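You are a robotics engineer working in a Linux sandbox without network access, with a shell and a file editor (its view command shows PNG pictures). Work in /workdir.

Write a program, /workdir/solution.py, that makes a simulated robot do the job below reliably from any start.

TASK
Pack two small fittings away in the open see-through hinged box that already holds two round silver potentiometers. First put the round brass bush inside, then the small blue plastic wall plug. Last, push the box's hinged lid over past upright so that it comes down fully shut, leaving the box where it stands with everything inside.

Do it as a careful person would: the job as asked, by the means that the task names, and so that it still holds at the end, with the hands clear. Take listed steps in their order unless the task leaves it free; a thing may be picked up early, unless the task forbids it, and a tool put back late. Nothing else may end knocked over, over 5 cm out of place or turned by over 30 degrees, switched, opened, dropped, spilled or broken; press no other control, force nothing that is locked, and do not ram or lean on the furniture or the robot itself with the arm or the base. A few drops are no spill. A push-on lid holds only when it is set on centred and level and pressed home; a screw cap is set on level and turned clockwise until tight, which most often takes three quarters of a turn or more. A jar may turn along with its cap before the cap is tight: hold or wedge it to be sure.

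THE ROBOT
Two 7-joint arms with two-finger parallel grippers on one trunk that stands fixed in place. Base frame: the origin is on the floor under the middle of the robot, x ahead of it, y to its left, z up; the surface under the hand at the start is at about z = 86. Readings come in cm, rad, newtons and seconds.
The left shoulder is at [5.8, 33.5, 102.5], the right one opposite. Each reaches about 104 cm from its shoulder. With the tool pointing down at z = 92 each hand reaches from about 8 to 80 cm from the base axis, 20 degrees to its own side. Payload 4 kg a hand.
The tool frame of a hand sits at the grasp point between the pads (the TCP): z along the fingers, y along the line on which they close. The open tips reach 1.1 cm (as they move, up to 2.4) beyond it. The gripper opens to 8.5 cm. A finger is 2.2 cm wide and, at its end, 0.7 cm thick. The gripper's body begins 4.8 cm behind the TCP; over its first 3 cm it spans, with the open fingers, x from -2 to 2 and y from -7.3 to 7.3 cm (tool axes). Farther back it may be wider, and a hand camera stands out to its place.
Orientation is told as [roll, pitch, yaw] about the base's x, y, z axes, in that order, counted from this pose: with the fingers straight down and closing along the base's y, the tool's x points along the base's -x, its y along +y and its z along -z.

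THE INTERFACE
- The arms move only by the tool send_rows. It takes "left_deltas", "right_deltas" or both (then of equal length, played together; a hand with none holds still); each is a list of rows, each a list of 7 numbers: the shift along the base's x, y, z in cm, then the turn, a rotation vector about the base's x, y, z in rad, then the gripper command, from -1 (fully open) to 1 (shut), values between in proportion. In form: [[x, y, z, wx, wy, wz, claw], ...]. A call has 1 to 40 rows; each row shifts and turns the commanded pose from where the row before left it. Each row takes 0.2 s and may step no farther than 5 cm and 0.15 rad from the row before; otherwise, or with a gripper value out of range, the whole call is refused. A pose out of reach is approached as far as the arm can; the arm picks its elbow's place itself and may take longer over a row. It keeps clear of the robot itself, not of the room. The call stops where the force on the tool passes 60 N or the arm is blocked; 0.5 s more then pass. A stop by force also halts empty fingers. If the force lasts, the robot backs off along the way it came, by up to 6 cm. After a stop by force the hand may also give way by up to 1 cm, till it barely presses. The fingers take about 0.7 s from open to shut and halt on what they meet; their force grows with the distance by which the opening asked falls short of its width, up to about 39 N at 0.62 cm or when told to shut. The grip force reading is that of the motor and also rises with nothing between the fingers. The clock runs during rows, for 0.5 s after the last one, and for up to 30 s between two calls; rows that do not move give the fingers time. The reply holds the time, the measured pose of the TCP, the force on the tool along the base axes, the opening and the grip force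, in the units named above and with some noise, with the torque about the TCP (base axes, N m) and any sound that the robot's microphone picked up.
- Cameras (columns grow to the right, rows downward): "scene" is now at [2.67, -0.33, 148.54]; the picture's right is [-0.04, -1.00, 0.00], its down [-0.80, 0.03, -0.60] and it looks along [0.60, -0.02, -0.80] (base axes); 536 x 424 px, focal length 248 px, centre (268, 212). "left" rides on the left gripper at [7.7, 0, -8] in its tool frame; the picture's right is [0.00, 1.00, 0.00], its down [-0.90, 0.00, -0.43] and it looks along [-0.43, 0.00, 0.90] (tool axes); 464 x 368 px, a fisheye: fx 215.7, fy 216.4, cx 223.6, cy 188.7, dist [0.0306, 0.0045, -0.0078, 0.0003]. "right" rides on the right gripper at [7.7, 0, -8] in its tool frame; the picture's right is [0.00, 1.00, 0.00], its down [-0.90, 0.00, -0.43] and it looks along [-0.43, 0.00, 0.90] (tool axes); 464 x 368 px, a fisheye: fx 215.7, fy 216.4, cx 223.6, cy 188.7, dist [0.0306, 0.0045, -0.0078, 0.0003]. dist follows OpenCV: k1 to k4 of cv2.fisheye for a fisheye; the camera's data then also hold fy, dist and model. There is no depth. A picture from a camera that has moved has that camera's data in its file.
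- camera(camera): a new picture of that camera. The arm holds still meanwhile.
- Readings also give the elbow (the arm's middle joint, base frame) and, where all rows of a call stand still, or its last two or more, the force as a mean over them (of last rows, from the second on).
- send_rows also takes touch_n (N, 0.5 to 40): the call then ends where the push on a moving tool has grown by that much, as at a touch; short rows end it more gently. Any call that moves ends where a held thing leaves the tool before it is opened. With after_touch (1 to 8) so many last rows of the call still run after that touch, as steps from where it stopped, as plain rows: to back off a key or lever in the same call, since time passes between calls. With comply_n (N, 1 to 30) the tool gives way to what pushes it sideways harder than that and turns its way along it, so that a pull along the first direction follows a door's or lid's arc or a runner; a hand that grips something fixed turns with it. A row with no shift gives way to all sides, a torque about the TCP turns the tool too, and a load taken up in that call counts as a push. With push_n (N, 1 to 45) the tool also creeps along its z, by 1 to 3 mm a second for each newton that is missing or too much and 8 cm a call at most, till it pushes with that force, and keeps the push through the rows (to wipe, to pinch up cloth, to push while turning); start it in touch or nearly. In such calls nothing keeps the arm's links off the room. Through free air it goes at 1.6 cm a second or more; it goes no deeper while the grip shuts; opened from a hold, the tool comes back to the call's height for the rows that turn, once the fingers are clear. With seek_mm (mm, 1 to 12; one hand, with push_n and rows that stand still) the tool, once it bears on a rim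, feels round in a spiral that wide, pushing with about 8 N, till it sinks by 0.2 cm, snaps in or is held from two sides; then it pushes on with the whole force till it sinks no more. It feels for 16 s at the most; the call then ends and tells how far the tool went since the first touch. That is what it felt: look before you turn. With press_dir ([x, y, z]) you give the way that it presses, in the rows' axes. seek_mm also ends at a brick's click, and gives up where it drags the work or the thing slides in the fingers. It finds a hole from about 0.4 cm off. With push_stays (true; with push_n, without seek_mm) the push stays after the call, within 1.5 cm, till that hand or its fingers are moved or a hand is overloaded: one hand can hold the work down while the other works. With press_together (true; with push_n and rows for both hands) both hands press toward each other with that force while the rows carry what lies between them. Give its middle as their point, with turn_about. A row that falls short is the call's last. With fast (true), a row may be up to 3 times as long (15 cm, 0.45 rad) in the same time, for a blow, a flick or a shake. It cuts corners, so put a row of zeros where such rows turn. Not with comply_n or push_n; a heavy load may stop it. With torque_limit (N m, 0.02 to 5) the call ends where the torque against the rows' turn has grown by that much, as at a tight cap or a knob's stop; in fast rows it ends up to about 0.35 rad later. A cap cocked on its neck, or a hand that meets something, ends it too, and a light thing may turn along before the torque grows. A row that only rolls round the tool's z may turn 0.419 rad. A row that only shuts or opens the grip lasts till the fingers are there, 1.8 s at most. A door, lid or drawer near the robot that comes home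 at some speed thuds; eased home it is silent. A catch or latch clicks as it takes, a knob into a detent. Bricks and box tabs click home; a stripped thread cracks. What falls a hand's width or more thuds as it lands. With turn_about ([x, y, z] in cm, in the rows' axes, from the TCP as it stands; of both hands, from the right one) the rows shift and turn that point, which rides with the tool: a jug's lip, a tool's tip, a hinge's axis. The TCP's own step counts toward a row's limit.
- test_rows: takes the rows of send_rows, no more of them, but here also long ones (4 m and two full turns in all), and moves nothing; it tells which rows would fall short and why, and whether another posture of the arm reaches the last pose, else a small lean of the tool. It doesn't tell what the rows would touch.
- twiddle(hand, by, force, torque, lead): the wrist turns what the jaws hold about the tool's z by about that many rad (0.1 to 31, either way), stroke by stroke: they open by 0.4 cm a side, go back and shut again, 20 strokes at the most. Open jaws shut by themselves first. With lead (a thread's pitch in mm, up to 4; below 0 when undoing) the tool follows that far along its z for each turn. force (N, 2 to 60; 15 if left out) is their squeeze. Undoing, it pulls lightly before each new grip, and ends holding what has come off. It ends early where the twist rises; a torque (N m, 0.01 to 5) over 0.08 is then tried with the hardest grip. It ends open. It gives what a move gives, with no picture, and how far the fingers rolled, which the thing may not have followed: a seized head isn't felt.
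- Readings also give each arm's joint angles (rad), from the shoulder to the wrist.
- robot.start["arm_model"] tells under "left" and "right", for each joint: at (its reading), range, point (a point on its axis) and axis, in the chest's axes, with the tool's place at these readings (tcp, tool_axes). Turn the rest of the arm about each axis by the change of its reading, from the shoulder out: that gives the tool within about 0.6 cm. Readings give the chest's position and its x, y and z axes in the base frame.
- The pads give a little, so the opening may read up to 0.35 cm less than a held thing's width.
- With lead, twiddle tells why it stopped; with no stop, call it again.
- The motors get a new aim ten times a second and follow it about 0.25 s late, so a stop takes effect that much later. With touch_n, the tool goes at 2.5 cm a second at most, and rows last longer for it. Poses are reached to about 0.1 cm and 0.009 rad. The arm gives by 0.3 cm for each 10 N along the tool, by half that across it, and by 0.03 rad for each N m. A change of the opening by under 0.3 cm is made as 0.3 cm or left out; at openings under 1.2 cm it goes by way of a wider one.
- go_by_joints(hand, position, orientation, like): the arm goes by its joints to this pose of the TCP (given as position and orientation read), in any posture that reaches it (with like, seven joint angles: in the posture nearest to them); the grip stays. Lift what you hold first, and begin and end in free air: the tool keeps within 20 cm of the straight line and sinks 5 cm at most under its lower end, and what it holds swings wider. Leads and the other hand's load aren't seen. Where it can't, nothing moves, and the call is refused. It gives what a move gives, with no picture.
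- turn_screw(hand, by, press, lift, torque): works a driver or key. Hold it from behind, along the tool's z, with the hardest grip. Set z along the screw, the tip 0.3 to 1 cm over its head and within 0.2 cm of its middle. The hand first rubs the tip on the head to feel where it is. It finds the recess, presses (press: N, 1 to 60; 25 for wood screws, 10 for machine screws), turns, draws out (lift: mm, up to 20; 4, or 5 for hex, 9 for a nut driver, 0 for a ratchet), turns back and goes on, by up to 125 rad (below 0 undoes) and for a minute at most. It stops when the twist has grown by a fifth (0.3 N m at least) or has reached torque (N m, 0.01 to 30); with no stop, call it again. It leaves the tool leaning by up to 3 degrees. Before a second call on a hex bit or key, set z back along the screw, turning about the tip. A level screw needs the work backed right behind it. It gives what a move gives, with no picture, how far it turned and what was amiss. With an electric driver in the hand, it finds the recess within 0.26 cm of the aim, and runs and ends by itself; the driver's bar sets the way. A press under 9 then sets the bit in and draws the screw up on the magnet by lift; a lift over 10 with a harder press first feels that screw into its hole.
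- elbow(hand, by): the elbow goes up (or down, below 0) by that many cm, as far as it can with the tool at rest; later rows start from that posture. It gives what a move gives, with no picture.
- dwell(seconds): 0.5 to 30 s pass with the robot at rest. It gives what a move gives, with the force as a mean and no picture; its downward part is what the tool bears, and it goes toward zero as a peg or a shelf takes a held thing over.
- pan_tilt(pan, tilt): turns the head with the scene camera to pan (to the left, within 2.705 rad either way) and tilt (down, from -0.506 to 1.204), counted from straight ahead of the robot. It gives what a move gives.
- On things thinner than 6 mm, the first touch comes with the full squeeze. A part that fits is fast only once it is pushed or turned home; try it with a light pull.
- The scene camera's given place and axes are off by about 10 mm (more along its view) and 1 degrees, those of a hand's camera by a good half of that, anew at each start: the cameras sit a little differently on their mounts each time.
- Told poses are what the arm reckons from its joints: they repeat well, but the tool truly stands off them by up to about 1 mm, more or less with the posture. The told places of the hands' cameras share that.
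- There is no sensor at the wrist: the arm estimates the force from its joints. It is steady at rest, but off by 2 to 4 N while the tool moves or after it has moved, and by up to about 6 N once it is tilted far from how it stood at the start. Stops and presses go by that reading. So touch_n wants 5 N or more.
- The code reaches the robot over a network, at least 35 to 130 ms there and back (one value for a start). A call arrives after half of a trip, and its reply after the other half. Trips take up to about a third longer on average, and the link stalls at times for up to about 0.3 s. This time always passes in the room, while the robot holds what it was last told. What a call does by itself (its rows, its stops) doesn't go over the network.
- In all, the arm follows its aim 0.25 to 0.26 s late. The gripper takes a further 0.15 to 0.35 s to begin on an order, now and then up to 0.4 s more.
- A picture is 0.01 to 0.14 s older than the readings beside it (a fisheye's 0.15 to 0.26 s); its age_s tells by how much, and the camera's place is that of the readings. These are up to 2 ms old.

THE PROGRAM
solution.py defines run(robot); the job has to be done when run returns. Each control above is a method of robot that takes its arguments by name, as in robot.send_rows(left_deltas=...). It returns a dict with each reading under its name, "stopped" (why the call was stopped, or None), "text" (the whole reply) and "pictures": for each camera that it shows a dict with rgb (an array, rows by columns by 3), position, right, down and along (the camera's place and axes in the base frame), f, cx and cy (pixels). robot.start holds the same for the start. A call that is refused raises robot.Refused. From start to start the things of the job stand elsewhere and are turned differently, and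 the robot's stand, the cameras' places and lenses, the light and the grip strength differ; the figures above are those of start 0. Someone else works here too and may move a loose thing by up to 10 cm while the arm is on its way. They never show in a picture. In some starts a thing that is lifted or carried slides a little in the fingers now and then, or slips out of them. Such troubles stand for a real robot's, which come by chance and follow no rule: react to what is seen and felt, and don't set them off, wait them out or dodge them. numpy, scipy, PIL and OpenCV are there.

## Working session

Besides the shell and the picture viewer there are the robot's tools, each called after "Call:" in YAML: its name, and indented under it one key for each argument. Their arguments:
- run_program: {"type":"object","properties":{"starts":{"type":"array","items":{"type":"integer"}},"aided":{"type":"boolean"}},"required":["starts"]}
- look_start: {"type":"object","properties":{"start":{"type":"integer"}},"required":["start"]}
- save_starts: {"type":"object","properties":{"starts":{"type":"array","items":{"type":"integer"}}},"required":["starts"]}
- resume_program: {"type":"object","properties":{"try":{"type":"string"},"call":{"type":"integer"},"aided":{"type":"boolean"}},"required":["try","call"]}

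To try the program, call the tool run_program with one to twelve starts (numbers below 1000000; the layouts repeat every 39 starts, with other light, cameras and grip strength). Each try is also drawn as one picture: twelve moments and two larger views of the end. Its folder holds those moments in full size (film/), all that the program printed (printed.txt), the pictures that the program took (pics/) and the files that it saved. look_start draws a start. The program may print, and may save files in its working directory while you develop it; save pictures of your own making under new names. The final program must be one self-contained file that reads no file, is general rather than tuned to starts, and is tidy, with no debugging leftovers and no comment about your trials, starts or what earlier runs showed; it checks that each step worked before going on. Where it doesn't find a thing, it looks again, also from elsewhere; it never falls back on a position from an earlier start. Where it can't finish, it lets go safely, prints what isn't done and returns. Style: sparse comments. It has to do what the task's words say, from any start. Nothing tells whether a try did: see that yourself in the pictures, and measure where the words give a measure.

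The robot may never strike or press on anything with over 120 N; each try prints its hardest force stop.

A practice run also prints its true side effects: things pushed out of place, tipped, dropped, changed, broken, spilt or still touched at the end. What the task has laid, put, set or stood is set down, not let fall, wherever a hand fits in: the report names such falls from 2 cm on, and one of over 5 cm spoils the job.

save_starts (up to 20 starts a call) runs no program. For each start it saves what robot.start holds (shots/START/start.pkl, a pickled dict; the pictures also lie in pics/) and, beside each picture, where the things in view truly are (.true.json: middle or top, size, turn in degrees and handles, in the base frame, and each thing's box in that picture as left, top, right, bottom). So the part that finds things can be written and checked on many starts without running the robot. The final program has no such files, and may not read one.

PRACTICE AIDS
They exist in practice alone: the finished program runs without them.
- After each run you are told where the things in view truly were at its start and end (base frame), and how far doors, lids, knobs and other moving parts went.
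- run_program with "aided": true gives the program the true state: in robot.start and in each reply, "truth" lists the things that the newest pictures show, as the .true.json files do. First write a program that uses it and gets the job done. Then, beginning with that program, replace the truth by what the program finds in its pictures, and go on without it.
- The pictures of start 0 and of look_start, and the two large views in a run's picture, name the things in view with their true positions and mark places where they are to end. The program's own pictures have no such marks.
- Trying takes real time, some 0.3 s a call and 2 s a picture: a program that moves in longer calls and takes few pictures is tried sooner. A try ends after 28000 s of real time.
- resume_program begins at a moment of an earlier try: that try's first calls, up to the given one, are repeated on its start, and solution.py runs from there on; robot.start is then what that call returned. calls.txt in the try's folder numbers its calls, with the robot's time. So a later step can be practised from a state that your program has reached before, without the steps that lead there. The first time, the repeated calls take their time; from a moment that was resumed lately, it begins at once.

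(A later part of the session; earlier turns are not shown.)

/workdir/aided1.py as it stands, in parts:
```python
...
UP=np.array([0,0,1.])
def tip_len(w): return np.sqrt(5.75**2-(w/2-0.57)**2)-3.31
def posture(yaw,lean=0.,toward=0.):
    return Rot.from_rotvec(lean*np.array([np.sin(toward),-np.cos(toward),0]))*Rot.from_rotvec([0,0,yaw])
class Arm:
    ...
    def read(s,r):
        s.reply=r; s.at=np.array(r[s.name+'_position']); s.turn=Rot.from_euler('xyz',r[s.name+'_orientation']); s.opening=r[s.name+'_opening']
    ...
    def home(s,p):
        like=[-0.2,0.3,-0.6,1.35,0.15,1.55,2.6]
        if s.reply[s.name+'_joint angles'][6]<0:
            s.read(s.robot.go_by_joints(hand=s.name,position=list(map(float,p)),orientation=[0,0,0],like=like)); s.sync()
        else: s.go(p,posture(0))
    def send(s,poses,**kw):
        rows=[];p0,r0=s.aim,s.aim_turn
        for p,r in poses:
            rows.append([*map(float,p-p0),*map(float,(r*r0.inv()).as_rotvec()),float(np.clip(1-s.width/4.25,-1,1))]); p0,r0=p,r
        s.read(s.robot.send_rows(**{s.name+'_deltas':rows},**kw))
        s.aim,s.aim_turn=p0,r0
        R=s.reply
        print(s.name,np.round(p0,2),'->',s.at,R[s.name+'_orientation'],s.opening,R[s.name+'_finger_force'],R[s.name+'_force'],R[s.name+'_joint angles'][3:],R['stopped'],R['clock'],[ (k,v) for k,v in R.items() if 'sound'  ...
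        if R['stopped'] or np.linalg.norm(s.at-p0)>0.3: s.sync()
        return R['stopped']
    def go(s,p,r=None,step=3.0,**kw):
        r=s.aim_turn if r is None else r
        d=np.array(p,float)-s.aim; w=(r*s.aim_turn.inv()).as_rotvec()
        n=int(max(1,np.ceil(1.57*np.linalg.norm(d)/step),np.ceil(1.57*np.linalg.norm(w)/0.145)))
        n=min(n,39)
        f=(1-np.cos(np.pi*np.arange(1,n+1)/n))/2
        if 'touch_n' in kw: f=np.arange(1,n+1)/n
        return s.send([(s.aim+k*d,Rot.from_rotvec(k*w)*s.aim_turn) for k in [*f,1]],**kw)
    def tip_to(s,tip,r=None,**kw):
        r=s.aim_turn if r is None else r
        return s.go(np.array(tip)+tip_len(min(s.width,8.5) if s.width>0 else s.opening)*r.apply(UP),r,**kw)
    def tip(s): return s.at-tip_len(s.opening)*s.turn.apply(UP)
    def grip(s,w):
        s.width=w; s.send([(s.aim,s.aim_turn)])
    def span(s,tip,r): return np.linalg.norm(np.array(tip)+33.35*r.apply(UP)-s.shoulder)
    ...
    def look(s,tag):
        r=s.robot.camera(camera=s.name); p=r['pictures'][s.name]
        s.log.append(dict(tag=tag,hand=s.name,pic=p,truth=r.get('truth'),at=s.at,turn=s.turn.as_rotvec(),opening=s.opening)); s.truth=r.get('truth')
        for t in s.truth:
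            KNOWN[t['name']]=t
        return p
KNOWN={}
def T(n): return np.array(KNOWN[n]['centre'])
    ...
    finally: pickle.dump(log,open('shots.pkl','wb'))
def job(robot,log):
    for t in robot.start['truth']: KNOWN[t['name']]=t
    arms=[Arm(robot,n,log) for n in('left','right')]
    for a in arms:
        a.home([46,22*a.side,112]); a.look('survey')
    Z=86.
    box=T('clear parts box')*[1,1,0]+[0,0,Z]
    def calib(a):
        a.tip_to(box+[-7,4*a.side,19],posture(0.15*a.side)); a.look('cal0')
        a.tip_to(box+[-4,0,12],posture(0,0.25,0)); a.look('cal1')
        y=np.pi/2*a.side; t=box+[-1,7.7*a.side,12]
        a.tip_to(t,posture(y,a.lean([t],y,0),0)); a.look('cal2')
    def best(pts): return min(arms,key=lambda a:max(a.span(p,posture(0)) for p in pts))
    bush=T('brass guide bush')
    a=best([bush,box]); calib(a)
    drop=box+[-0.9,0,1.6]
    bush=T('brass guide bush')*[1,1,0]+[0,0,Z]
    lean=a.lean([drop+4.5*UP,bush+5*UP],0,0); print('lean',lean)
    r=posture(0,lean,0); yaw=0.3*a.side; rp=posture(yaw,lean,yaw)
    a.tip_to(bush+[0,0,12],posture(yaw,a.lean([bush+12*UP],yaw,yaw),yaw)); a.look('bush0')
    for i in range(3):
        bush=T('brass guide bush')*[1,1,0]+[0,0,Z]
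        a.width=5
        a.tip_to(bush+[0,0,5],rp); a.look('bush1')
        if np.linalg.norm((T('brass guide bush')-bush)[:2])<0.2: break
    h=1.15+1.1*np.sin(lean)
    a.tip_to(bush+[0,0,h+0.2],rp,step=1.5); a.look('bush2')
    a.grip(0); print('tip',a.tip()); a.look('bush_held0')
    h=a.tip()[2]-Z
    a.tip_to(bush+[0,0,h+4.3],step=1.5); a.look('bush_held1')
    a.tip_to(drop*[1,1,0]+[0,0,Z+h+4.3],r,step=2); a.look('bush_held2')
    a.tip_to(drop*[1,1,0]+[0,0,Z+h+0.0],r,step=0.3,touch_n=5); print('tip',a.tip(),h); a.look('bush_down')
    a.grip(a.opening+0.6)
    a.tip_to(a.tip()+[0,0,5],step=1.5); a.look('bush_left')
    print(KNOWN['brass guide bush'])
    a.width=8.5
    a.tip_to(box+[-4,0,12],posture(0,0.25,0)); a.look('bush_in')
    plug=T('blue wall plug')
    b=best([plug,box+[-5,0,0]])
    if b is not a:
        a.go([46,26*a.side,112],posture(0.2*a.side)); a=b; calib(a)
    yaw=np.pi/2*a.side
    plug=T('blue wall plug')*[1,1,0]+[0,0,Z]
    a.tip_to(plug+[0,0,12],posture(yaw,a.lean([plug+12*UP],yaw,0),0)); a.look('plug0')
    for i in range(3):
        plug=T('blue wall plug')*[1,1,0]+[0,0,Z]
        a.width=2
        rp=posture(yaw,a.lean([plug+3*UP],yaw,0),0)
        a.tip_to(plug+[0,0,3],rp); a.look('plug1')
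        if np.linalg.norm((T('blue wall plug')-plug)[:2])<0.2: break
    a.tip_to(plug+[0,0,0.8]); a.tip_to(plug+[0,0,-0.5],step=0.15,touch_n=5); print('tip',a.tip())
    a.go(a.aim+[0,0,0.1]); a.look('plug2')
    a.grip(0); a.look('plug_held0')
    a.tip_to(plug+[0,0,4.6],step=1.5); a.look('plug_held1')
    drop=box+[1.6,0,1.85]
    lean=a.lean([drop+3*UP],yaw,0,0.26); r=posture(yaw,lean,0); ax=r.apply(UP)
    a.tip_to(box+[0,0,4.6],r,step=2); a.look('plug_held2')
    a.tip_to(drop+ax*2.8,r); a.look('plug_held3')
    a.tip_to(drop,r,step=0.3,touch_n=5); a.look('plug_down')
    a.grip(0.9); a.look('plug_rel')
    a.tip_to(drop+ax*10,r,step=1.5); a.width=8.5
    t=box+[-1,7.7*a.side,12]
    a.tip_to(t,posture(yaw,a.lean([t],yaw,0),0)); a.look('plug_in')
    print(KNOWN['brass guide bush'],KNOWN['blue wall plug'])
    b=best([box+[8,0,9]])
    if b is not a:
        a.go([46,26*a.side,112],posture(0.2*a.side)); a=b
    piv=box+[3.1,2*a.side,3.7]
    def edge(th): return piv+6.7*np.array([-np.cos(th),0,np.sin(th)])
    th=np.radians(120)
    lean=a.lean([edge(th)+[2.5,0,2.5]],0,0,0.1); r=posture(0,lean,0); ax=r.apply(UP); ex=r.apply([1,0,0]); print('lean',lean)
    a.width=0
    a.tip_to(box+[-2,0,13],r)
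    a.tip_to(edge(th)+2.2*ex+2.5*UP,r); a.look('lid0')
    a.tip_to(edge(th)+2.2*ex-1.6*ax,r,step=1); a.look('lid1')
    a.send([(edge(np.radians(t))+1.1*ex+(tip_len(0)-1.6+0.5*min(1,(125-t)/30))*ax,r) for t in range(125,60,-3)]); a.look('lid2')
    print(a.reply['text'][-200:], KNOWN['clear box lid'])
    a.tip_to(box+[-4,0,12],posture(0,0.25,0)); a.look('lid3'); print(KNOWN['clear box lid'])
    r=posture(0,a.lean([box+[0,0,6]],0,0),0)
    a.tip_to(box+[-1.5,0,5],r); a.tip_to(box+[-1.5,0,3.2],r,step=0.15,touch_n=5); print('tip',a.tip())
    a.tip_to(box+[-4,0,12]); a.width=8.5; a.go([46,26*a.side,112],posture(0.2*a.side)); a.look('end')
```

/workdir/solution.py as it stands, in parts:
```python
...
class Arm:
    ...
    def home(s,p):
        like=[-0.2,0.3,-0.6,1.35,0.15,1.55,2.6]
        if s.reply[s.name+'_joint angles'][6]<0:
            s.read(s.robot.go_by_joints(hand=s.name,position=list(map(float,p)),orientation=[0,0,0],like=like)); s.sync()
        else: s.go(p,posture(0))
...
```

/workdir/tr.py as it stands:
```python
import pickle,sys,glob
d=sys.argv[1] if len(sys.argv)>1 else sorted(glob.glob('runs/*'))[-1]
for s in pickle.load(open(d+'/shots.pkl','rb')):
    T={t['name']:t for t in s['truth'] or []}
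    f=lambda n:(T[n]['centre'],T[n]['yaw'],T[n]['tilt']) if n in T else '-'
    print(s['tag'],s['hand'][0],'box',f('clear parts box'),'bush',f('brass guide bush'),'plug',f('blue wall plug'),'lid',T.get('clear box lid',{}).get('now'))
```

```bash
cd /workdir; grep -v '^left' $(ls -d runs/* | tail -1)/printed.txt | cut -c1-200
```

```text
## x [56.99  3.02 94.69] [([57.0, 3.0, 87.8], -90.0), ([56.0, 18.0, 86.9], -90.0)] 120.0
## front [55.68  3.   88.59] [([57.0, 3.0, 87.8], -90.0), ([56.0, 18.0, 86.9], -90.0)] 120.0
## front [55.51  3.02 88.57] [([57.0, 3.0, 87.8], -90.0), ([56.0, 18.0, 86.9], -90.0)] 120.0
## front [55.3   3.05 88.59] [([57.0, 3.0, 87.8], -90.0), ([56.0, 18.0, 86.9], -90.0)] 120.0
## front [55.1   3.07 88.56] [([56.8, 3.0, 87.8], -90.0), ([56.0, 18.0, 86.9], -90.0)] 120.0
## front [54.9   3.   88.57] [([56.6, 3.0, 87.8], -90.0), ([56.0, 18.0, 86.9], -90.0)] 120.0
## front [54.69  3.01 88.6 ] [([56.4, 3.0, 87.8], -90.0), ([56.0, 18.0, 86.9], -90.0)] 120.0
## back [57.65  3.04 88.58] [([56.4, 3.0, 87.8], -90.0), ([56.0, 18.0, 86.9], -90.0)] 120.0
## back [57.85  3.02 88.57] [([56.4, 3.0, 87.8], -90.0), ([56.0, 18.0, 86.9], -90.0)] 120.0
## back [58.07  2.99 88.57] [([56.4, 3.0, 87.8], -90.0), ([56.0, 18.0, 86.9], -90.0)] 120.0
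## back [58.28  3.08 88.56] [([56.6, 3.0, 87.8], -90.0), ([56.0, 18.0, 86.9], -90.0)] 120.0
## back [58.46  3.06 88.56] [([56.8, 3.0, 87.8], -90.0), ([56.0, 18.0, 86.9], -90.0)] 120.0
## back [58.66  3.04 88.52] [([57.0, 3.0, 87.8], -90.0), ([56.0, 18.0, 86.9], -90.0)] 120.0
## back [58.87  2.99 88.57] [([57.2, 2.9, 87.8], -90.0), ([56.0, 18.0, 86.9], -90.0)] 120.0
## front closing [55.7   2.94 87.59] [([57.2, 2.9, 87.8], -90.0), ([56.0, 18.0, 86.9], -90.0)] 120.0
## front closing [55.48  2.92 87.57] [([57.0, 2.9, 87.8], -89.0), ([56.0, 18.0, 86.9], -90.0)] 120.0
## front closing [55.25  2.95 87.58] [([56.8, 3.0, 87.8], -90.0), ([56.0, 18.0, 86.9], -90.0)] 120.0
## front closing [55.07  2.88 87.58] [([56.6, 2.9, 87.8], -89.0), ([56.0, 18.0, 86.9], -90.0)] 120.0
## front closing [54.86  2.91 87.56] [([56.4, 2.9, 87.8], -89.0), ([56.0, 18.0, 86.9], -90.0)] 120.0
## 110 [63.07  2.9  94.56] [([56.4, 2.9, 87.8], -89.0), ([56.0, 18.0, 86.9], -90.0)] 107.3
## 70 [58.48  2.9  94.46] [([56.4, 2.9, 87.8], -89.0), ([56.0, 18.0, 86.9], -90.0)] 62.6
## dwell [59.43  2.94 95.5 ] [([56.4, 2.9, 87.8], -89.0), ([56.0, 18.0, 86.9], -90.0)] 62.6
['clock: 55.1']
## dwell [59.43  2.94 95.5 ] [([56.4, 2.9, 87.8], -89.0), ([56.0, 18.0, 86.9], -90.0)] 62.6
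['clock: 59.8']
## dwell [59.43  2.94 95.5 ] [([56.4, 2.9, 87.8], -89.0), ([56.0, 18.0, 86.9], -90.0)] 62.6
['clock: 64.4']
## dwell [59.43  2.94 95.5 ] [([56.4, 2.9, 87.8], -89.0), ([56.0, 18.0, 86.9], -90.0)] 62.6
['clock: 69.0']
## dwell [59.43  2.94 95.5 ] [([56.4, 2.9, 87.8], -89.0), ([56.0, 18.0, 86.9], -90.0)] 62.6
['clock: 73.6']
## dwell [59.43  2.94 95.5 ] [([56.4, 2.9, 87.8], -89.0), ([56.0, 18.0, 86.9], -90.0)] 62.6
['clock: 78.2']
## dwell [59.43  2.94 95.5 ] [([56.4, 2.9, 87.8], -89.0), ([56.0, 18.0, 86.9], -90.0)] 62.6
['clock: 82.8']
## dwell [59.43  2.94 95.5 ] [([56.4, 2.9, 87.8], -89.0), ([56.0, 18.0, 86.9], -90.0)] 62.6
['clock: 87.5']
```

```bash
cd /workdir; python3 - <<'E'
s=open('aided1.py').read()
s=s[:s.index('def job(')]
s=s.replace("        print(s.name,np.round(p0,2)","        if R['stopped'] or np.linalg.norm(s.at-p0)>0.25 or len(R['text'].split(chr(10)))>23: print(s.name,np.round(p0,2)").replace("R['stopped'],R['clock'],[ (k,v) for k,v in R.items() if 'sound' in k or 'heard' in k or 'short' in k])","(R['stopped'] or '')[:110],R['clock'],[l for l in R['text'].split(chr(10)) if not l.startswith(('left_','right_','chest','head','clock')) and 'joints allow' not in l])").replace(" or len(R['text'].split(chr(10)))>23"," or [l for l in R['text'].split(chr(10)) if not l.startswith(('left_','right_','chest','head','clock')) and 'joints allow' not in l]")
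s+='''
def job(robot,log):
    for t in robot.start['truth']: KNOWN[t['name']]=t
    arms=[Arm(robot,n,log) for n in('left','right')]
    for a in arms:
        a.home([46,22*a.side,112]); a.look('survey')
    Z=86.
    def F(n): return T(n)*[1,1,0]+[0,0,Z]
    box=F('clear parts box')
    def calib(a):
        a.tip_to(box+[-9,6*a.side,19],posture(0.15*a.side)); a.look('cal0')
        t=box+[-3,0,12]
        a.tip_to(t,posture(0,a.lean([t],0,0,0.25),0)); a.look('cal1')
        y=np.pi/2*a.side; t=box+[-1,7.7*a.side,12]
        a.tip_to(t,posture(y,a.lean([t],y,0),0)); a.look('cal2')
    def best(pts): return min(arms,key=lambda a:max(a.span(p,posture(0)) for p in pts))
    a=best([F('brass guide bush'),box]); calib(a)
    for attempt in range(3):
        a.width=8.5
        bush=F('brass guide bush'); yaw=0.3*a.side
        a.tip_to(bush+[0,0,11],posture(yaw,a.lean([bush+11*UP],yaw,yaw),yaw)); a.look('bush0')
        for i in range(3):
            bush=F('brass guide bush'); box=F('clear parts box'); drop=box+[-1.0,0,0]
            lean=a.lean([drop+6*UP],0,0); lean=max(lean,a.lean([bush+5*UP],yaw,yaw)); print('lean',lean)
            r=posture(0,lean,0); rp=posture(yaw,lean,yaw)
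            a.width=5
            a.tip_to(bush+[0,0,4],rp); a.look('bush1')
            if np.linalg.norm((T('brass guide bush')-bush)[:2])<0.2: break
        h=1.25+1.1*np.sin(lean)
        a.tip_to(bush+[0,0,h+0.29],rp,step=1.5); a.look('bush2')
        a.grip(0); print('grip',a.opening); a.look('bush_held0')
        h=a.tip()[2]-Z
        st=a.tip_to(bush+[0,0,h+4.3],step=1.5); a.look('bush_held1')
        if not st: st=a.tip_to(box+[-1.5,9.5,h+4.3],r,step=2); a.look('bush_held2')
        if not st: st=a.tip_to(box+[-0.6,0,h+4.3],r,step=2); a.look('bush_held3')
        if st or a.opening<1:
            print('LOST bush'); robot.dwell(seconds=2); a.look('bush_lost'); print(KNOWN['brass guide bush']); a.go(a.at+[0,0,6]); continue
        st=a.tip_to(box+[-0.6,0,h+2.9],r,step=0.3,touch_n=5)
        st=a.tip_to(drop+[0,0,h+1.8],r,step=0.3,touch_n=5)
        a.tip_to(drop+[0,0,h],r,step=0.3,touch_n=5); print('tip',a.tip()[2]-Z-h); a.look('bush_down')
        a.grip(a.opening+0.5)
        a.tip_to(a.tip()+[0,0,5],step=1.5); a.look('bush_left')
        break
    a.width=8.5
    t=box+[-3,0,12]
    a.tip_to(t,posture(0,a.lean([t],0,0,0.25),0)); a.look('bush_in')
    b=best([F('blue wall plug'),box+[-5,0,0]])
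    if b is not a:
        a.go([46,26*a.side,112],posture(0.2*a.side)); a=b; calib(a)
    yaw=np.pi/2*a.side
    for attempt in range(3):
        plug=F('blue wall plug'); a.width=8.5
        a.tip_to(plug+[0,0,11],posture(yaw,a.lean([plug+11*UP],yaw,0),0)); a.look('plug0')
        for i in range(3):
            plug=F('blue wall plug'); py=yaw+np.radians((KNOWN['blue wall plug']['yaw']+180)%180-90)
            a.width=2
            rp=posture(py,a.lean([plug+3*UP],py,0),0)
            a.tip_to(plug+[0,0,3],rp); a.look('plug1')
            if np.linalg.norm((T('blue wall plug')-plug)[:2])<0.2: break
        a.tip_to(plug+[0,0,0.8]); a.tip_to(plug+[0,0,-0.5],step=0.15,touch_n=5); print('tip',a.tip())
        a.go(a.aim+[0,0,0.1]); a.look('plug2')
        a.grip(0); a.look('plug_held0'); print('grip',a.opening)
        box=F('clear parts box')
        drop=box+[1.65,0,1.95]
        lean=a.lean([drop+3*UP],yaw,0,0.26); r=posture(yaw,lean,0); ax=r.apply(UP)
        st=a.tip_to(plug+[0,0,4.6],step=1.5); a.look('plug_held1')
        if not st: st=a.tip_to(box+[-1.5,-10.5,4.6],r,step=2); a.look('plug_held2')
        if not st: st=a.tip_to(box+[-0.5,0,4.6],r,step=2)
        if not st: st=a.tip_to(drop+ax*2.8,r); a.look('plug_held3')
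        if st or a.opening<0.2:
            print('LOST plug'); robot.dwell(seconds=2); a.look('plug_lost'); print(KNOWN['blue wall plug']); a.go(a.at+[0,0,6]); continue
        a.tip_to(drop,r,step=0.3,touch_n=5); a.look('plug_down')
        a.grip(0.8); a.look('plug_rel')
        a.tip_to(drop+ax*10,r,step=1.5); break
    a.width=8.5
    t=box+[-1,7.7*a.side,12]
    a.tip_to(t,posture(yaw,a.lean([t],yaw,0),0)); a.look('plug_in')
    b=best([box+[8,0,9]])
    if b is not a:
        a.go([46,26*a.side,112],posture(0.2*a.side)); a=b
    box=F('clear parts box')
    piv=box+[3.1,0,3.7]
    def ray(th): return np.array([-np.cos(th),0,np.sin(th)])
    th=np.radians(120)
    lean=a.lean([piv+6.7*ray(th)+[2.5,0,2.5]],0,0,0.1); r=posture(0,lean,0); ax=r.apply(UP); ex=r.apply([1,0,0]); print('lean',lean)
    def tcp(th):
        c=piv+6.6*ray(th)-1.7*ax if th>np.pi/2-lean else piv+4.9*ray(th)
        return c+0.15*ray(th+np.pi/2)+1.1*ex+tip_len(0)*ax
    a.width=0
    a.tip_to(box+[-2,0,13],r)
    a.go(tcp(th)+1.1*ex+4*ax,r); a.look('lid0')
    a.go(tcp(th)+1.1*ex,r,step=1)
    a.send([(tcp(np.radians(t)),r) for t in np.arange(126,9,-4)]); a.look('lid1')
    a.go(a.aim-[0,0,1.8],step=0.15,touch_n=5); print('lid tip',a.tip()[2]-Z-1.1*np.sin(lean)); a.look('lid2')
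    t=box+[-3,0,12]; a.go(a.aim+3*UP); a.width=8.5
    a.tip_to(t,posture(0,a.lean([t],0,0,0.25),0)); a.look('lid3')
    a.go([46,26*a.side,112],posture(0.2*a.side))
    for n in ('clear parts box','brass guide bush','blue wall plug'): print(n,KNOWN[n]['centre'],KNOWN[n]['yaw'],KNOWN[n]['tilt'])
    print(KNOWN['clear box lid']['now'])
'''
open('solution.py','w').write(s)
E
cp solution.py aided2.py
```

```text
(no output)
```

Call:
run_program:
  starts: [1,6,11]
  aided: true

```text
start 1: the program ran to its end; ended at 115 s after 101 calls; force stops 0; side effects: none; picture: runs/008_start1/film.png
truly, at the start (base frame, cm): brass guide bush middle [51.0, 8.0, 86.9], turned -90.0 degrees; clear parts box middle [52.0, -7.0, 87.8], turned -90.0 degrees; blue wall plug middle [49.0, -23.3, 86.2], turned -90.0 degrees; clear box lid middle [56.8, -7.0, 92.5], turned to 120.0 degrees (shut 0.0, open 120.0); volume potentiometer middle [52.0, -3.8, 87.3], turned -90.0 degrees; tester switch middle [63.9, 9.6, 88.0], turned to -12.0 degrees (shut -12.0, open 12.0); volume potentiometer middle [52.0, -10.1, 87.3], turned -74.0 degrees; router switch middle [68.6, -8.0, 98.9], turned to -12.0 degrees (shut -12.0, open 12.0); router battery middle [72.5, -8.0, 105.0], turned -90.0 degrees; coil tester middle [69.0, 14.0, 88.1], turned -90.0 degrees; cream spare pickup middle [69.5, 5.5, 87.0], turned 2.0 degrees; white spare pickup middle [69.5, 1.5, 87.0], turned -3.0 degrees; router motor middle [72.5, -8.0, 96.1], slid to -0.0 (shut 0.0, open 2.2); mahogany chip middle [65.0, 24.0, 86.5], turned -75.0 degrees; tape hook middle [44.3, 35.2, 87.2], slid to -0.0 (shut 0.0, open 4.5); router bit middle [72.5, -8.0, 90.2], turned to -0.0 degrees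 (shut 0.0, open 360.0)
truly, at the end (base frame, cm): brass guide bush middle [51.0, 8.0, 86.9], turned -90.0 degrees; clear parts box middle [52.2, -7.1, 87.8], turned -89.0 degrees; blue wall plug middle [53.7, -7.0, 86.6], turned -84.0 degrees; clear box lid middle [52.1, -7.1, 89.8], turned to -0.0 degrees (shut 0.0, open 120.0); tape hook middle [44.3, 35.2, 87.2], slid to -0.0 (shut 0.0, open 4.5); small tape measure middle [46.5, 38.4, 87.3], turned -90.0 degrees; volume potentiometer middle [52.3, -10.1, 87.3], turned -73.0 degrees; router switch middle [68.6, -8.0, 98.9], turned to -12.0 degrees (shut -12.0, open 12.0); mahogany chip middle [65.0, 24.0, 86.5], turned -75.0 degrees; tester switch middle [63.9, 9.6, 88.0], turned to -12.0 degrees (shut -12.0, open 12.0); router battery middle [72.5, -8.0, 105.0], turned -90.0 degrees; beige wood middle [71.0, -27.6, 89.1], slid to 0.0 (shut 0.0, open 1.2); volume potentiometer middle [52.2, -3.9, 87.3], turned -89.0 degrees; beige wood middle [71.0, -29.2, 89.1], slid to 0.0 (shut 0.0, open 1.2); coil tester middle [69.0, 14.0, 88.1], turned -90.0 degrees; beige wood middle [71.0, -30.8, 89.1], slid to 0.0 (shut 0.0, open 1.2)
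truly, parts that move: clear box lid turns from 0 (shut) to 120 (open) degrees: 120 at the start, -0 to 120 on the way, -0 at the end; tester switch turns from -12 (shut) to 12 (open) degrees: -12 at the start, -12 to -12 on the way, -12 at the end; router switch turns from -12 (shut) to 12 (open) degrees: -12 at the start, -12 to -12 on the way, -12 at the end; router motor slides from 0 (shut) to 22 (open) mm: -0 at the start, -0 to -0 on the way, -0 at the end; tape hook slides from 0 (shut) to 45 (open) mm: -0 at the start, -0 to -0 on the way, -0 at the end; router bit turns from 0 (shut) to 360 (open) degrees: -0 at the start, -0 to -0 on the way, -0 at the end; vice jaw slides from 0 (shut) to 100 (open) mm: -0 at the start, -0 to -0 on the way, -0 at the end; beige wood slides from 0 (shut) to 12 (open) mm: 0 at the start, 0 to 0 on the way, 0 at the end
 [ 50.5    2.5  111.36] -> [ 52.14  -5.71 107.31] [0.052, -0.023, -0.078] 0.0 18.6 [-0.4, 1.0, -0.8] [1.115, 0.881, 1.744, 1.984]  50.5 ['right hand out of reach, approached as far as the arm can: row 2 (row 2: joint 1 at its end (1 is at the shoulder); short by 1.2 cm and 0.017 rad)']
right [ 51.4   -7.   111.36] -> [ 52.2   -6.02 107.94] [0.052, -0.023, -0.07] 0.0 18.6 [-0.6, 0.7, -0.4] [1.1, 0.866, 1.751, 2.011]  51.5 ['right hand out of reach, approached as far as the arm can: row 2 (row 2: joint 1 at its end (1 is at the shoulder); short by 1.5 cm and 0.035 rad)']
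LOST bush
{'name': 'brass guide bush', 'centre': [51.0, 8.0, 86.9], 'size': [3.5, 3.3, 1.8], 'yaw': -90.0, 'tilt': 0, 'foot_top_z': [86.0, 87.8]}
right [ 52.2   -6.02 113.94] -> [ 52.23  -6.09 108.59] [0.052, -0.023, -0.07] 0.0 18.7 [-0.6, 1.4, -0.5] [1.079, 0.864, 1.766, 2.019]  55.1 ['right hand out of reach, approached as far as the arm can: row 1 (row 1: joint 1 at its end (1 is at the shoulder); short by 0.3 cm and 0.0 rad)']
right [ 48.3  -29.4   87.92] -> [ 48.33 -29.38  88.45] [0.0, 0.0, -1.559] 1.96 0.2 [-0.5, -0.1, 0.4] [1.852, 0.777, 1.079, 0.803] stopped in row 11 (right hand): the force on the tool changed by as much as was asked; the commanded pose now  69.4 ["stopped in row 11 (right hand): the force on the tool changed by as much as was asked; the commanded pose now lies on the row's line, as far along as the tool got"]
tip [ 48.33       -29.38        86.02463602]
grip 0.44
lean 0.1
right [ 60.45  -7.1  100.25] -> [ 58.99  -7.22 100.22] [0.005, -0.096, 0.002] 0.0 17.5 [-0.7, 1.0, 0.0] [1.122, 1.183, 1.737, 2.065]  96.6 ['right hand out of reach, approached as far as the arm can: row 5 (row 5: joint 1 at its end (1 is at the shoulder); short by 0.8 cm and 0.0 rad)']
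right [60.85 -7.1  96.27] -> [60.92 -7.33 96.34] [0.003, -0.108, -0.007] 0.0 16.8 [-0.2, 0.3, 0.2] [1.141, 1.136, 1.606, 2.093]  99.0 []
right [51.35 -7.1  91.41] -> [51.28 -7.1  92.48] [0.003, -0.107, -0.007] 0.0 12.9 [-0.1, -0.2, 2.1] [1.56, 1.114, 1.461, 1.789] stopped in row 13 (right hand): the force on the tool changed by as much as was asked; the commanded pose now  108.9 ['heard: thud', "stopped in row 13 (right hand): the force on the tool changed by as much as was asked; the commanded pose now lies on the row's line, as far along as the tool got"]
lid tip 3.9723084410630767
clear parts box [52.2, -7.1, 87.8] -89.0 0
brass guide bush [51.0, 8.0, 86.9] -90.0 0
blue wall plug [53.7, -7.0, 86.6] -84.0 0
-0.0

start 6: the program ran to its end; ended at 136 s after 102 calls; force stops 0; side effects: none; picture: runs/008_start6/film.png
truly, at the start (base frame, cm): brass guide bush middle [66.0, 13.0, 86.9], turned -90.0 degrees; clear parts box middle [67.0, -2.0, 87.8], turned -90.0 degrees; blue wall plug middle [64.0, -18.3, 86.2], turned -90.0 degrees; clear box lid middle [71.8, -2.0, 92.5], turned to 120.0 degrees (shut 0.0, open 120.0); volume potentiometer middle [67.0, 1.2, 87.3], turned -90.0 degrees; tape hook middle [59.3, 40.2, 87.2], slid to -0.0 (shut 0.0, open 4.5); volume potentiometer middle [67.0, -5.1, 87.3], turned -74.0 degrees; small tape measure middle [61.5, 43.4, 87.3], turned -90.0 degrees; tester switch middle [78.9, 14.6, 88.0], turned to -12.0 degrees (shut -12.0, open 12.0); vice jaw middle [47.1, 47.0, 81.2], slid to -0.0 (shut 0.0, open 10.0)
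truly, at the end (base frame, cm): brass guide bush middle [65.9, -0.2, 87.3], turned -97.0 degrees; clear parts box middle [67.1, -1.7, 87.8], turned -89.0 degrees; blue wall plug middle [68.6, -1.5, 86.6], turned -85.0 degrees; clear box lid middle [67.0, -1.7, 89.8], turned to -0.0 degrees (shut 0.0, open 120.0); tape hook middle [59.3, 40.2, 87.2], slid to -0.0 (shut 0.0, open 4.5); small tape measure middle [61.5, 43.4, 87.3], turned -90.0 degrees; vice jaw middle [47.1, 47.0, 81.2], slid to -0.0 (shut 0.0, open 10.0); potentiometer shaft middle [67.1, -3.6, 88.7], turned to 0.5 degrees (shut 0.0, open 300.0); volume potentiometer middle [66.9, -3.7, 87.3], turned -74.0 degrees; potentiometer shaft middle [67.8, 2.1, 88.7], turned to 0.0 degrees (shut 0.0, open 300.0); vice handle middle [47.0, 46.2, 76.7], turned to -0.0 degrees (shut 0.0, open 4500.0); volume potentiometer middle [67.5, 2.2, 87.3], turned -98.0 degrees; tester switch middle [78.9, 14.6, 88.0], turned to -12.0 degrees (shut -12.0, open 12.0); mahogany chip middle [80.0, 29.0, 86.5], turned -75.0 degrees; long clamp handle middle [45.3, 67.7, 101.5], turned to -100.0 degrees (shut -540.0, open 1440.0); long clamp head middle [46.1, 67.0, 94.7], slid to 0.0 (shut -4.0, open 3.9)
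truly, parts that move: clear box lid turns from 0 (shut) to 120 (open) degrees: 120 at the start, -0 to 120 on the way, -0 at the end; tape hook slides from 0 (shut) to 45 (open) mm: -0 at the start, -0 to -0 on the way, -0 at the end; tester switch turns from -12 (shut) to 12 (open) degrees: -12 at the start, -12 to -12 on the way, -12 at the end; vice jaw slides from 0 (shut) to 100 (open) mm: -0 at the start, -0 to -0 on the way, -0 at the end; vice handle turns from 0 (shut) to 4500 (open) degrees: -0 at the start, -0 to -0 on the way, -0 at the end; router switch turns from -12 (shut) to 12 (open) degrees: -12 at the start, -12 to -12 on the way, -12 at the end; router motor slides from 0 (shut) to 22 (open) mm: -0 at the start, -0 to -0 on the way, -0 at the end; router bit turns from 0 (shut) to 360 (open) degrees: -0 at the start, -0 to -0 on the way, -0 at the end
ld thing left the tool; the commanded pose is now the measured one']
LOST bush
{'name': 'brass guide bush', 'centre': [66.1, -2.1, 87.3], 'size': [3.5, 3.3, 1.8], 'yaw': -102.0, 'tilt': 0, 'foot_top_z': [86.4, 88.2]}
lean 0.08
left [65.94 -2.15 89.73] -> [66.   -2.12 91.09] [0.004, -0.082, 0.305] 5.13 0.9 [-3.7, 0.0, 13.8] [0.55, 0.464, 1.508, 2.15]  38.5 []
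grip 0.0
left [65.91 -2.17 95.22] -> [65.82 -2.13 93.86] [0.0, -0.078, 0.302] 0.0 31.4 [-2.7, -1.6, -1.4] [0.48, 0.457, 1.583, 2.175]  42.4 []
LOST bush
{'name': 'brass guide bush', 'centre': [65.4, 0.5, 87.3], 'size': [3.5, 3.3, 1.8], 'yaw': -98.0, 'tilt': 0, 'foot_top_z': [86.4, 88.2]}
lean 0.04
left [65.32  0.48 89.69] -> [65.25  0.69 91.42] [0.016, -0.047, 0.304] 5.29 8.2 [-8.6, 5.0, 21.4] [0.634, 0.372, 1.492, 2.196]  57.0 []
left [65.25  0.69 91.42] -> [65.41  0.23 90.59] [-0.012, -0.047, 0.304] 0.0 29.2 [-1.7, -1.7, 6.9] [0.682, 0.365, 1.435, 2.19]  58.9 []
grip 0.0
left [65.28  0.49 94.89] -> [65.21  0.6  92.82] [-0.004, -0.043, 0.302] 0.0 29.4 [-2.9, 0.6, -1.1] [0.635, 0.363, 1.499, 2.204] stopped in row 4 (left hand): the held thing left the tool; the commanded pose is now the measured one 60.2 ['stopped in row 4 (left hand): the held thing left the tool; the commanded pose is now the measured one']
LOST bush
{'name': 'brass guide bush', 'centre': [65.6, -0.1, 87.3], 'size': [3.5, 3.3, 1.8], 'yaw': -100.0, 'tilt': 0, 'foot_top_z': [86.4, 88.2]}
right [ 64.   -18.3   87.92] -> [ 63.96 -18.33  88.41] [0.0, -0.003, -1.569] 2.0 0.2 [-1.2, -1.2, 1.7] [1.148, -0.234, 1.201, 1.475] stopped in row 13 (right hand): the force on the tool changed by as much as was asked; the commanded pose now  89.2 ["stopped in row 13 (right hand): the force on the tool changed by as much as was asked; the commanded pose now lies on the row's line, as far along as the tool got"]
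tip [ 63.96001306 -18.33727167  85.98611171]
grip 0.43
lean 0.38
right [65.53 -1.7  91.55] -> [65.58 -1.63 92.58] [0.003, -0.375, -0.006] 0.0 28.6 [0.8, -0.7, 2.5] [1.225, 0.161, 0.862, 2.492] stopped in row 13 (right hand): the force on the tool changed by as much as was asked; the commanded pose now  128.2 ['heard: thud', "stopped in row 13 (right hand): the force on the tool changed by as much as was asked; the commanded pose now lies on the row's line, as far along as the tool got"]
lid tip 3.927912751140449
clear parts box [67.1, -1.7, 87.8] -89.0 0
brass guide bush [65.9, -0.2, 87.3] -97.0 0
blue wall plug [68.6, -1.5, 86.6] -85.0 0
-0.0

start 11: the program ran to its end; ended at 115 s after 109 calls; force stops 0; side effects: none; picture: runs/008_start11/film.png
truly, at the start (base frame, cm): brass guide bush middle [66.0, 28.0, 86.9], turned -90.0 degrees; clear parts box middle [67.0, 13.0, 87.8], turned -90.0 degrees; blue wall plug middle [64.0, -3.3, 86.2], turned -90.0 degrees; clear box lid middle [71.8, 13.0, 92.5], turned to 120.0 degrees (shut 0.0, open 120.0); volume potentiometer middle [67.0, 9.9, 87.3], turned -74.0 degrees; volume potentiometer middle [67.0, 16.2, 87.3], turned -90.0 degrees
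truly, at the end (base frame, cm): brass guide bush middle [66.1, 12.9, 87.3], turned -106.0 degrees; clear parts box middle [67.0, 13.0, 87.8], turned -90.0 degrees; blue wall plug middle [64.0, -3.3, 86.2], turned -90.0 degrees; clear box lid middle [71.8, 13.0, 92.5], turned to 120.0 degrees (shut 0.0, open 120.0); potentiometer shaft middle [67.3, 16.2, 88.7], turned to 0.0 degrees (shut 0.0, open 300.0); volume potentiometer middle [67.0, 16.2, 87.3], turned -90.0 degrees; potentiometer shaft middle [67.3, 10.0, 88.7], turned to 0.0 degrees (shut 0.0, open 300.0); volume potentiometer middle [67.0, 9.9, 87.3], turned -74.0 degrees; tape hook middle [59.3, 55.2, 87.2], slid to -0.0 (shut 0.0, open 4.5); tester switch middle [78.9, 29.6, 88.0], turned to -12.0 degrees (shut -12.0, open 12.0); router switch middle [83.6, 12.0, 98.9], turned to -12.0 degrees (shut -12.0, open 12.0); small tape measure middle [61.5, 58.4, 87.3], turned -90.0 degrees; maple chip middle [77.5, -39.0, 86.5], turned -71.0 degrees; router battery middle [87.5, 12.0, 105.0], turned -90.0 degrees
truly, parts that move: clear box lid turns from 0 (shut) to 120 (open) degrees: 120 at the start, 120 to 120 on the way, 120 at the end; router switch turns from -12 (shut) to 12 (open) degrees: -12 at the start, -12 to -12 on the way, -12 at the end; tester switch turns from -12 (shut) to 12 (open) degrees: -12 at the start, -12 to -12 on the way, -12 at the end; tape hook slides from 0 (shut) to 45 (open) mm: -0 at the start, -0 to -0 on the way, -0 at the end; router motor slides from 0 (shut) to 22 (open) mm: -0 at the start, -0 to -0 on the way, -0 at the end; router bit turns from 0 (shut) to 360 (open) degrees: -0 at the start, -0 to -0 on the way, -0 at the end; beige wood slides from 0 (shut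) to 12 (open) mm: 0 at the start, 0 to 0 on the way, 0 at the end; potentiometer shaft turns from 0 (shut) to 300 (open) degrees: -0 at the start, -0 to -0 on the way, 0 at the end
0.0 rad)']
tip [67.03504406  8.51587831 95.8622717 ]
grip 0.0
left [63.48 -3.28 92.95] -> [66.51  8.51 98.2 ] [-0.218, 0.014, 1.588] 0.0 28.1 [-0.4, -1.3, 0.7] [1.042, 1.278, 1.606, 0.59]  85.9 ['left hand out of reach, approached as far as the arm can: row 2 (row 2: joint 1 at its end (1 is at the shoulder); short by 0.6 cm and 0.0 rad)']
left [64.88  2.5  92.93] -> [66.41  8.31 97.99] [-0.227, 0.012, 1.597] 0.0 27.5 [0.0, -0.5, 1.1] [1.059, 1.283, 1.595, 0.565]  86.9 ['left hand out of reach, approached as far as the arm can: row 2 (row 2: joint 1 at its end (1 is at the shoulder); short by 1.2 cm and 0.0 rad)']
LOST plug
{'name': 'blue wall plug', 'centre': [64.0, -3.3, 86.2], 'size': [4.6, 0.4, 0.5], 'yaw': -90.0, 'tilt': 0, 'foot_top_z': [86.0, 86.5]}
lean 0.24000000000000002
left [ 74.55  13.   100.44] -> [ 71.4   12.98 100.32] [0.004, -0.232, -0.002] 0.0 25.9 [0.1, -0.6, -0.4] [0.838, 1.367, 1.677, 2.374]  101.6 ['left hand out of reach, approached as far as the arm can: row 4 (row 4: joint 1 at its end (1 is at the shoulder); short by 0.6 cm and 0.0 rad)']
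left [75.5  13.   96.55] -> [72.   13.16 99.87] [-0.005, -0.236, 0.009] 0.0 26.4 [0.3, -1.1, 0.3] [0.833, 1.417, 1.688, 2.368]  102.9 ['left hand out of reach, approached as far as the arm can: row 3 (row 3: joint 1 at its end (1 is at the shoulder); short by 0.8 cm and 0.0 rad)']
left [65.8 13.  93.3] -> [72.51 13.29 99.32] [-0.005, -0.237, 0.009] 0.0 26.0 [0.4, 0.0, 0.6] [0.819, 1.424, 1.679, 2.379]  103.7 ['left hand out of reach, approached as far as the arm can: row 1 (row 1: joint 1 at its end (1 is at the shoulder); short by 4.2 cm and 0.017 rad)']
left [72.51 13.29 97.52] -> [72.55 13.28 97.96] [-0.007, -0.239, 0.01] 0.0 24.9 [-0.7, 0.9, 1.5] [0.86, 1.429, 1.655, 2.354] stopped in row 20 (left hand): the force on the tool changed by as much as was asked; the commanded pose now l 108.3 ["stopped in row 20 (left hand): the force on the tool changed by as much as was asked; the commanded pose now lies on the row's line, as far along as the tool got"]
lid tip 9.355457928576913
left [ 72.55  13.28 100.96] -> [72.5  13.4  99.81] [-0.007, -0.239, 0.009] 0.0 26.2 [-0.1, -0.3, -1.8] [0.812, 1.419, 1.682, 2.386]  109.3 ['left hand out of reach, approached as far as the arm can: row 2 (row 2: joint 1 at its end (1 is at the shoulder); short by 1.1 cm and 0.0 rad)']
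clear parts box [67.0, 13.0, 87.8] -90.0 0
brass guide bush [66.1, 12.9, 87.3] -106.0 0
blue wall plug [64.0, -3.3, 86.2] -90.0 0
120.0
```

```bash
cd /workdir; python3 tr.py runs/008_start6 | sed -n 5,14p | cut -c1-110; head -8 runs/008_start6/printed.txt | cut -c1-250; sed -n 14,30p runs/008_start6/calls.txt | tr '\n' ';'; python3 -c "
import pickle,numpy as np
for i in range(39):
    s=pickle.load(open(f'shots/{i}/start.pkl','rb'))
    print(i,np.round(s['left_joint angles'],1)[[0,1,2,6]],np.round(s['right_joint angles'],1)[[0,1,2,6]],end=' | ' if i%2==0 else '\n')
"
```

```text
cal2 l box ([67.0, -2.0, 87.8], -90.0, 0) bush ([66.0, 13.0, 86.9], -90.0, 0) plug ([64.0, -18.3, 86.2], -90.0
bush0 l box ([67.0, -2.0, 87.8], -90.0, 0) bush ([66.0, 13.0, 86.9], -90.0, 0) plug ([64.0, -18.3, 86.2], -90.
bush1 l box ([67.0, -2.0, 87.8], -90.0, 0) bush ([66.0, 13.0, 86.9], -90.0, 0) plug ([64.0, -18.3, 86.2], -90.
bush2 l box ([67.0, -2.0, 87.8], -90.0, 0) bush ([66.0, 13.0, 86.9], -90.0, 0) plug ([64.0, -18.3, 86.2], -90.
bush_held0 l box ([67.0, -2.0, 87.8], -90.0, 0) bush ([66.0, 13.0, 86.9], -90.0, 0) plug ([64.0, -18.3, 86.2],
bush_held1 l box ([67.0, -2.0, 87.8], -90.0, 0) bush ([66.0, 13.0, 91.2], -90.0, 0) plug ([64.0, -18.3, 86.2],
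bush_held2 l box ([67.0, -2.0, 87.8], -90.0, 0) bush ([65.4, 7.5, 91.2], -107.0, 0) plug ([64.0, -18.3, 86.2],
bush_held3 l box ([67.0, -2.0, 87.8], -90.0, 0) bush ([66.1, -2.1, 87.3], -102.0, 0) plug ([64.0, -18.3, 86.2]
bush_lost l box ([67.0, -2.0, 87.8], -90.0, 0) bush ([66.1, -2.1, 87.3], -102.0, 0) plug ([64.0, -18.3, 86.2],
bush0 l box ([67.0, -2.0, 87.8], -90.0, 0) bush ([66.1, -2.1, 87.3], -102.0, 0) plug ([64.0, -18.3, 86.2], -90
lean 0.08
grip 2.35
left [66.21 -2.   94.02] -> [66.15 -2.08 93.97] [0.002, -0.082, -0.002] 0.0 31.4 [-0.2, 0.2, 0.5] [0.504, 0.492, 1.559, 2.468] stopped in row 9 (left hand): the held thing left the tool; the commanded pose is now the measured one 29.1 ['stopped in ro
LOST bush
{'name': 'brass guide bush', 'centre': [66.1, -2.1, 87.3], 'size': [3.5, 3.3, 1.8], 'yaw': -102.0, 'tilt': 0, 'foot_top_z': [86.4, 88.2]}
lean 0.08
left [65.94 -2.15 89.73] -> [66.   -2.12 91.09] [0.004, -0.082, 0.305] 5.13 0.9 [-3.7, 0.0, 13.8] [0.55, 0.464, 1.508, 2.15]  38.5 []
grip 0.0
14 19.9 s camera;15 21.3 s send_rows;16 21.4 s camera;17 22.9 s send_rows;18 23.0 s camera;19 24.8 s send_rows;20 24.9 s camera;21 26.7 s send_rows;22 26.8 s camera;23 29.1 s send_rows;24 29.2 s camera;25 31.8 s dwell;26 32.0 s camera;27 33.6 s send_rows;28 35.2 s send_rows;29 35.3 s camera;30 37.0 s send_rows;0 [-0.4  0.2 -0.9  2.7] [-0.3  0.3 -0.8  2.6] | 1 [ 0.4  0.4 -0.3  2.5] [ 2.1 -0.5  1.3  2.4]
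2 [ 1.3 -0.1  0.8  2.6] [ 0.   0.3 -0.5  2.6] | 3 [-0.9  0.3 -1.5  2.6] [ 0.7  0.2 -0.   2.4]
4 [ 0.1  0.3 -0.5  2.5] [ 2.3 -0.3  1.6  2.5] | 5 [ 0.2  0.4 -0.5  2.5] [-0.5  0.2 -1.1  2.6]
6 [-0.   0.3 -0.7  2.5] [ 0.5  0.  -0.   2.6] | 7 [ 0.1  0.2 -0.4  2.7] [-0.6  0.3 -1.3  2.5]
8 [-0.7  0.3 -1.3  2.5] [-0.   0.3 -0.7  2.5] | 9 [-0.3  0.3 -1.   2.5] [ 0.4  0.1 -0.1  2.6]
10 [-0.3  0.1  0.5 -2.4] [ 0.6  0.1 -0.   2.6] | 11 [ 2.3 -0.5  1.3  2.3] [ 0.6  0.3 -0.2  2.4]
12 [ 0.5  0.  -0.   2.6] [ 0.2  0.3 -0.4  2.5] | 13 [ 0.5  0.1 -0.1  2.5] [ 0.6  0.1 -0.   2.6]
14 [ 0.   0.3 -0.5  2.6] [-0.2  0.3 -0.9  2.5] | 15 [ 0.5  0.1 -0.1  2.6] [0.6 0.1 0.  2.6]
16 [ 0.6  0.2 -0.   2.5] [ 0.6 -0.   0.1  2.6] | 17 [ 0.1  0.2 -0.5  2.6] [ 0.6  0.1 -0.   2.5]
18 [-0.1  0.3 -0.7  2.6] [-0.4  0.2 -1.   2.6] | 19 [-1.   0.4 -1.7  2.5] [ 0.5  0.4 -0.2  2.5]
20 [0.2 0.  0.  3. ] [ 0.7  0.2 -0.   2.5] | 21 [ 0.5  0.2 -0.3  2.4] [ 1.4 -0.1  0.8  2.6]
22 [-0.   0.3 -0.6  2.6] [-0.1  0.2 -0.6  2.6] | 23 [ 0.   0.3 -0.6  2.6] [ 0.5  0.1 -0.   2.6]
24 [-0.2  0.1 -0.6  2.7] [0.6 0.  0.  2.6] | 25 [-0.1  0.1 -0.4  2.8] [ 0.3  0.4 -0.3  2.5]
26 [ 0.4  0.  -0.1  2.6] [ 0.6  0.2 -0.1  2.5] | 27 [ 0.9 -0.   0.4  2.6] [-0.1  0.3 -0.6  2.6]
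28 [ 0.1  0.3 -0.6  2.5] [ 0.6  0.1 -0.1  2.5] | 29 [ 0.   0.3 -0.6  2.6] [-0.   0.3 -0.6  2.6]
30 [ 0.5 -0.  -0.   2.6] [-0.5  0.3 -1.2  2.5] | 31 [ 0.5  0.2 -0.2  2.5] [ 0.6 -0.   0.1  2.6]
32 [-0.1  0.  -0.3  2.9] [ 0.6  0.1 -0.   2.5] | 33 [ 0.3  0.4 -0.4  2.5] [-0.8  0.4 -1.6  2.4]
34 [ 0.5  0.1 -0.1  2.5] [0.6 0.  0.1 2.6] | 35 [0.6 0.  0.  2.6] [ 0.   0.3 -0.6  2.6]
36 [0.6 0.  0.  2.6] [ 0.   0.3 -0.6  2.5] | 37 [-0.9  0.1 -0.2 -2.4] [ 0.2  0.3 -0.5  2.5]
38 [ 0.6  0.1 -0.   2.6] [0.6 0.1 0.  2.6] | 
```

```bash
cd /workdir; python3 - <<'E'
s=open('aided2.py').read()
s=s.replace("if s.reply[s.name+'_joint angles'][6]<0:","if np.abs(np.array(s.reply[s.name+'_joint angles'])-like).max()>1.3:")
s=s.replace("        st=a.tip_to(box+[-0.6,0,h+2.9]","        st=a.tip_to(box+[-0.6,0,h+2.9]")
s=s.replace("if not st: st=a.tip_to(box+[-1.5,9.5,h+4.3],r,step=2); a.look('bush_held2')","if not st: st=a.tip_to(box+[-6,8,h+4.3],r,step=2)\n        if not st: st=a.tip_to(box+[-6,0,h+4.3],r,step=2); a.look('bush_held2')")
s=s.replace("if not st: st=a.tip_to(box+[-1.5,-10.5,4.6],r,step=2); a.look('plug_held2')","if not st: st=a.tip_to(box+[-5,-9,4.6],r,step=2)\n        if not st: st=a.tip_to(box+[-5,0,4.6],r,step=2); a.look('plug_held2')")
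s=s.replace("a.go(a.at+[0,0,6]); continue","a.go(a.at+[0,0,6])\n            if inside(): break\n            continue")
s=s.replace("    def calib(a):","    def inside(): return (np.abs(F(cur[0])-F('clear parts box'))[:2]<[3.1,5.2]).all()\n    cur=['brass guide bush']\n    def calib(a):")
s=s.replace("    yaw=np.pi/2*a.side\n","    yaw=np.pi/2*a.side; cur[0]='blue wall plug'\n")
s=s.replace("a.tip_to(box+[-1.5,-10.5,4.6]","XX")
s=s.replace("[l for l in R['text'].split(chr(10)) if not l.startswith(('left_','right_','chest','head','clock')) and 'joints allow' not in l])","[l for l in R['text'].split(chr(10)) if not l.startswith(('left_','right_','chest','head ','head,','clock','stopped')) and 'joints allow' not in l])")
s=s.replace("(R['stopped'] or '')[:110]","(R['stopped'] or '')[:60]")
s+="    print('.'*1500)\n"
open('solution.py','w').write(s)
E
cp solution.py aided3.py
```

```text
(no output)
```

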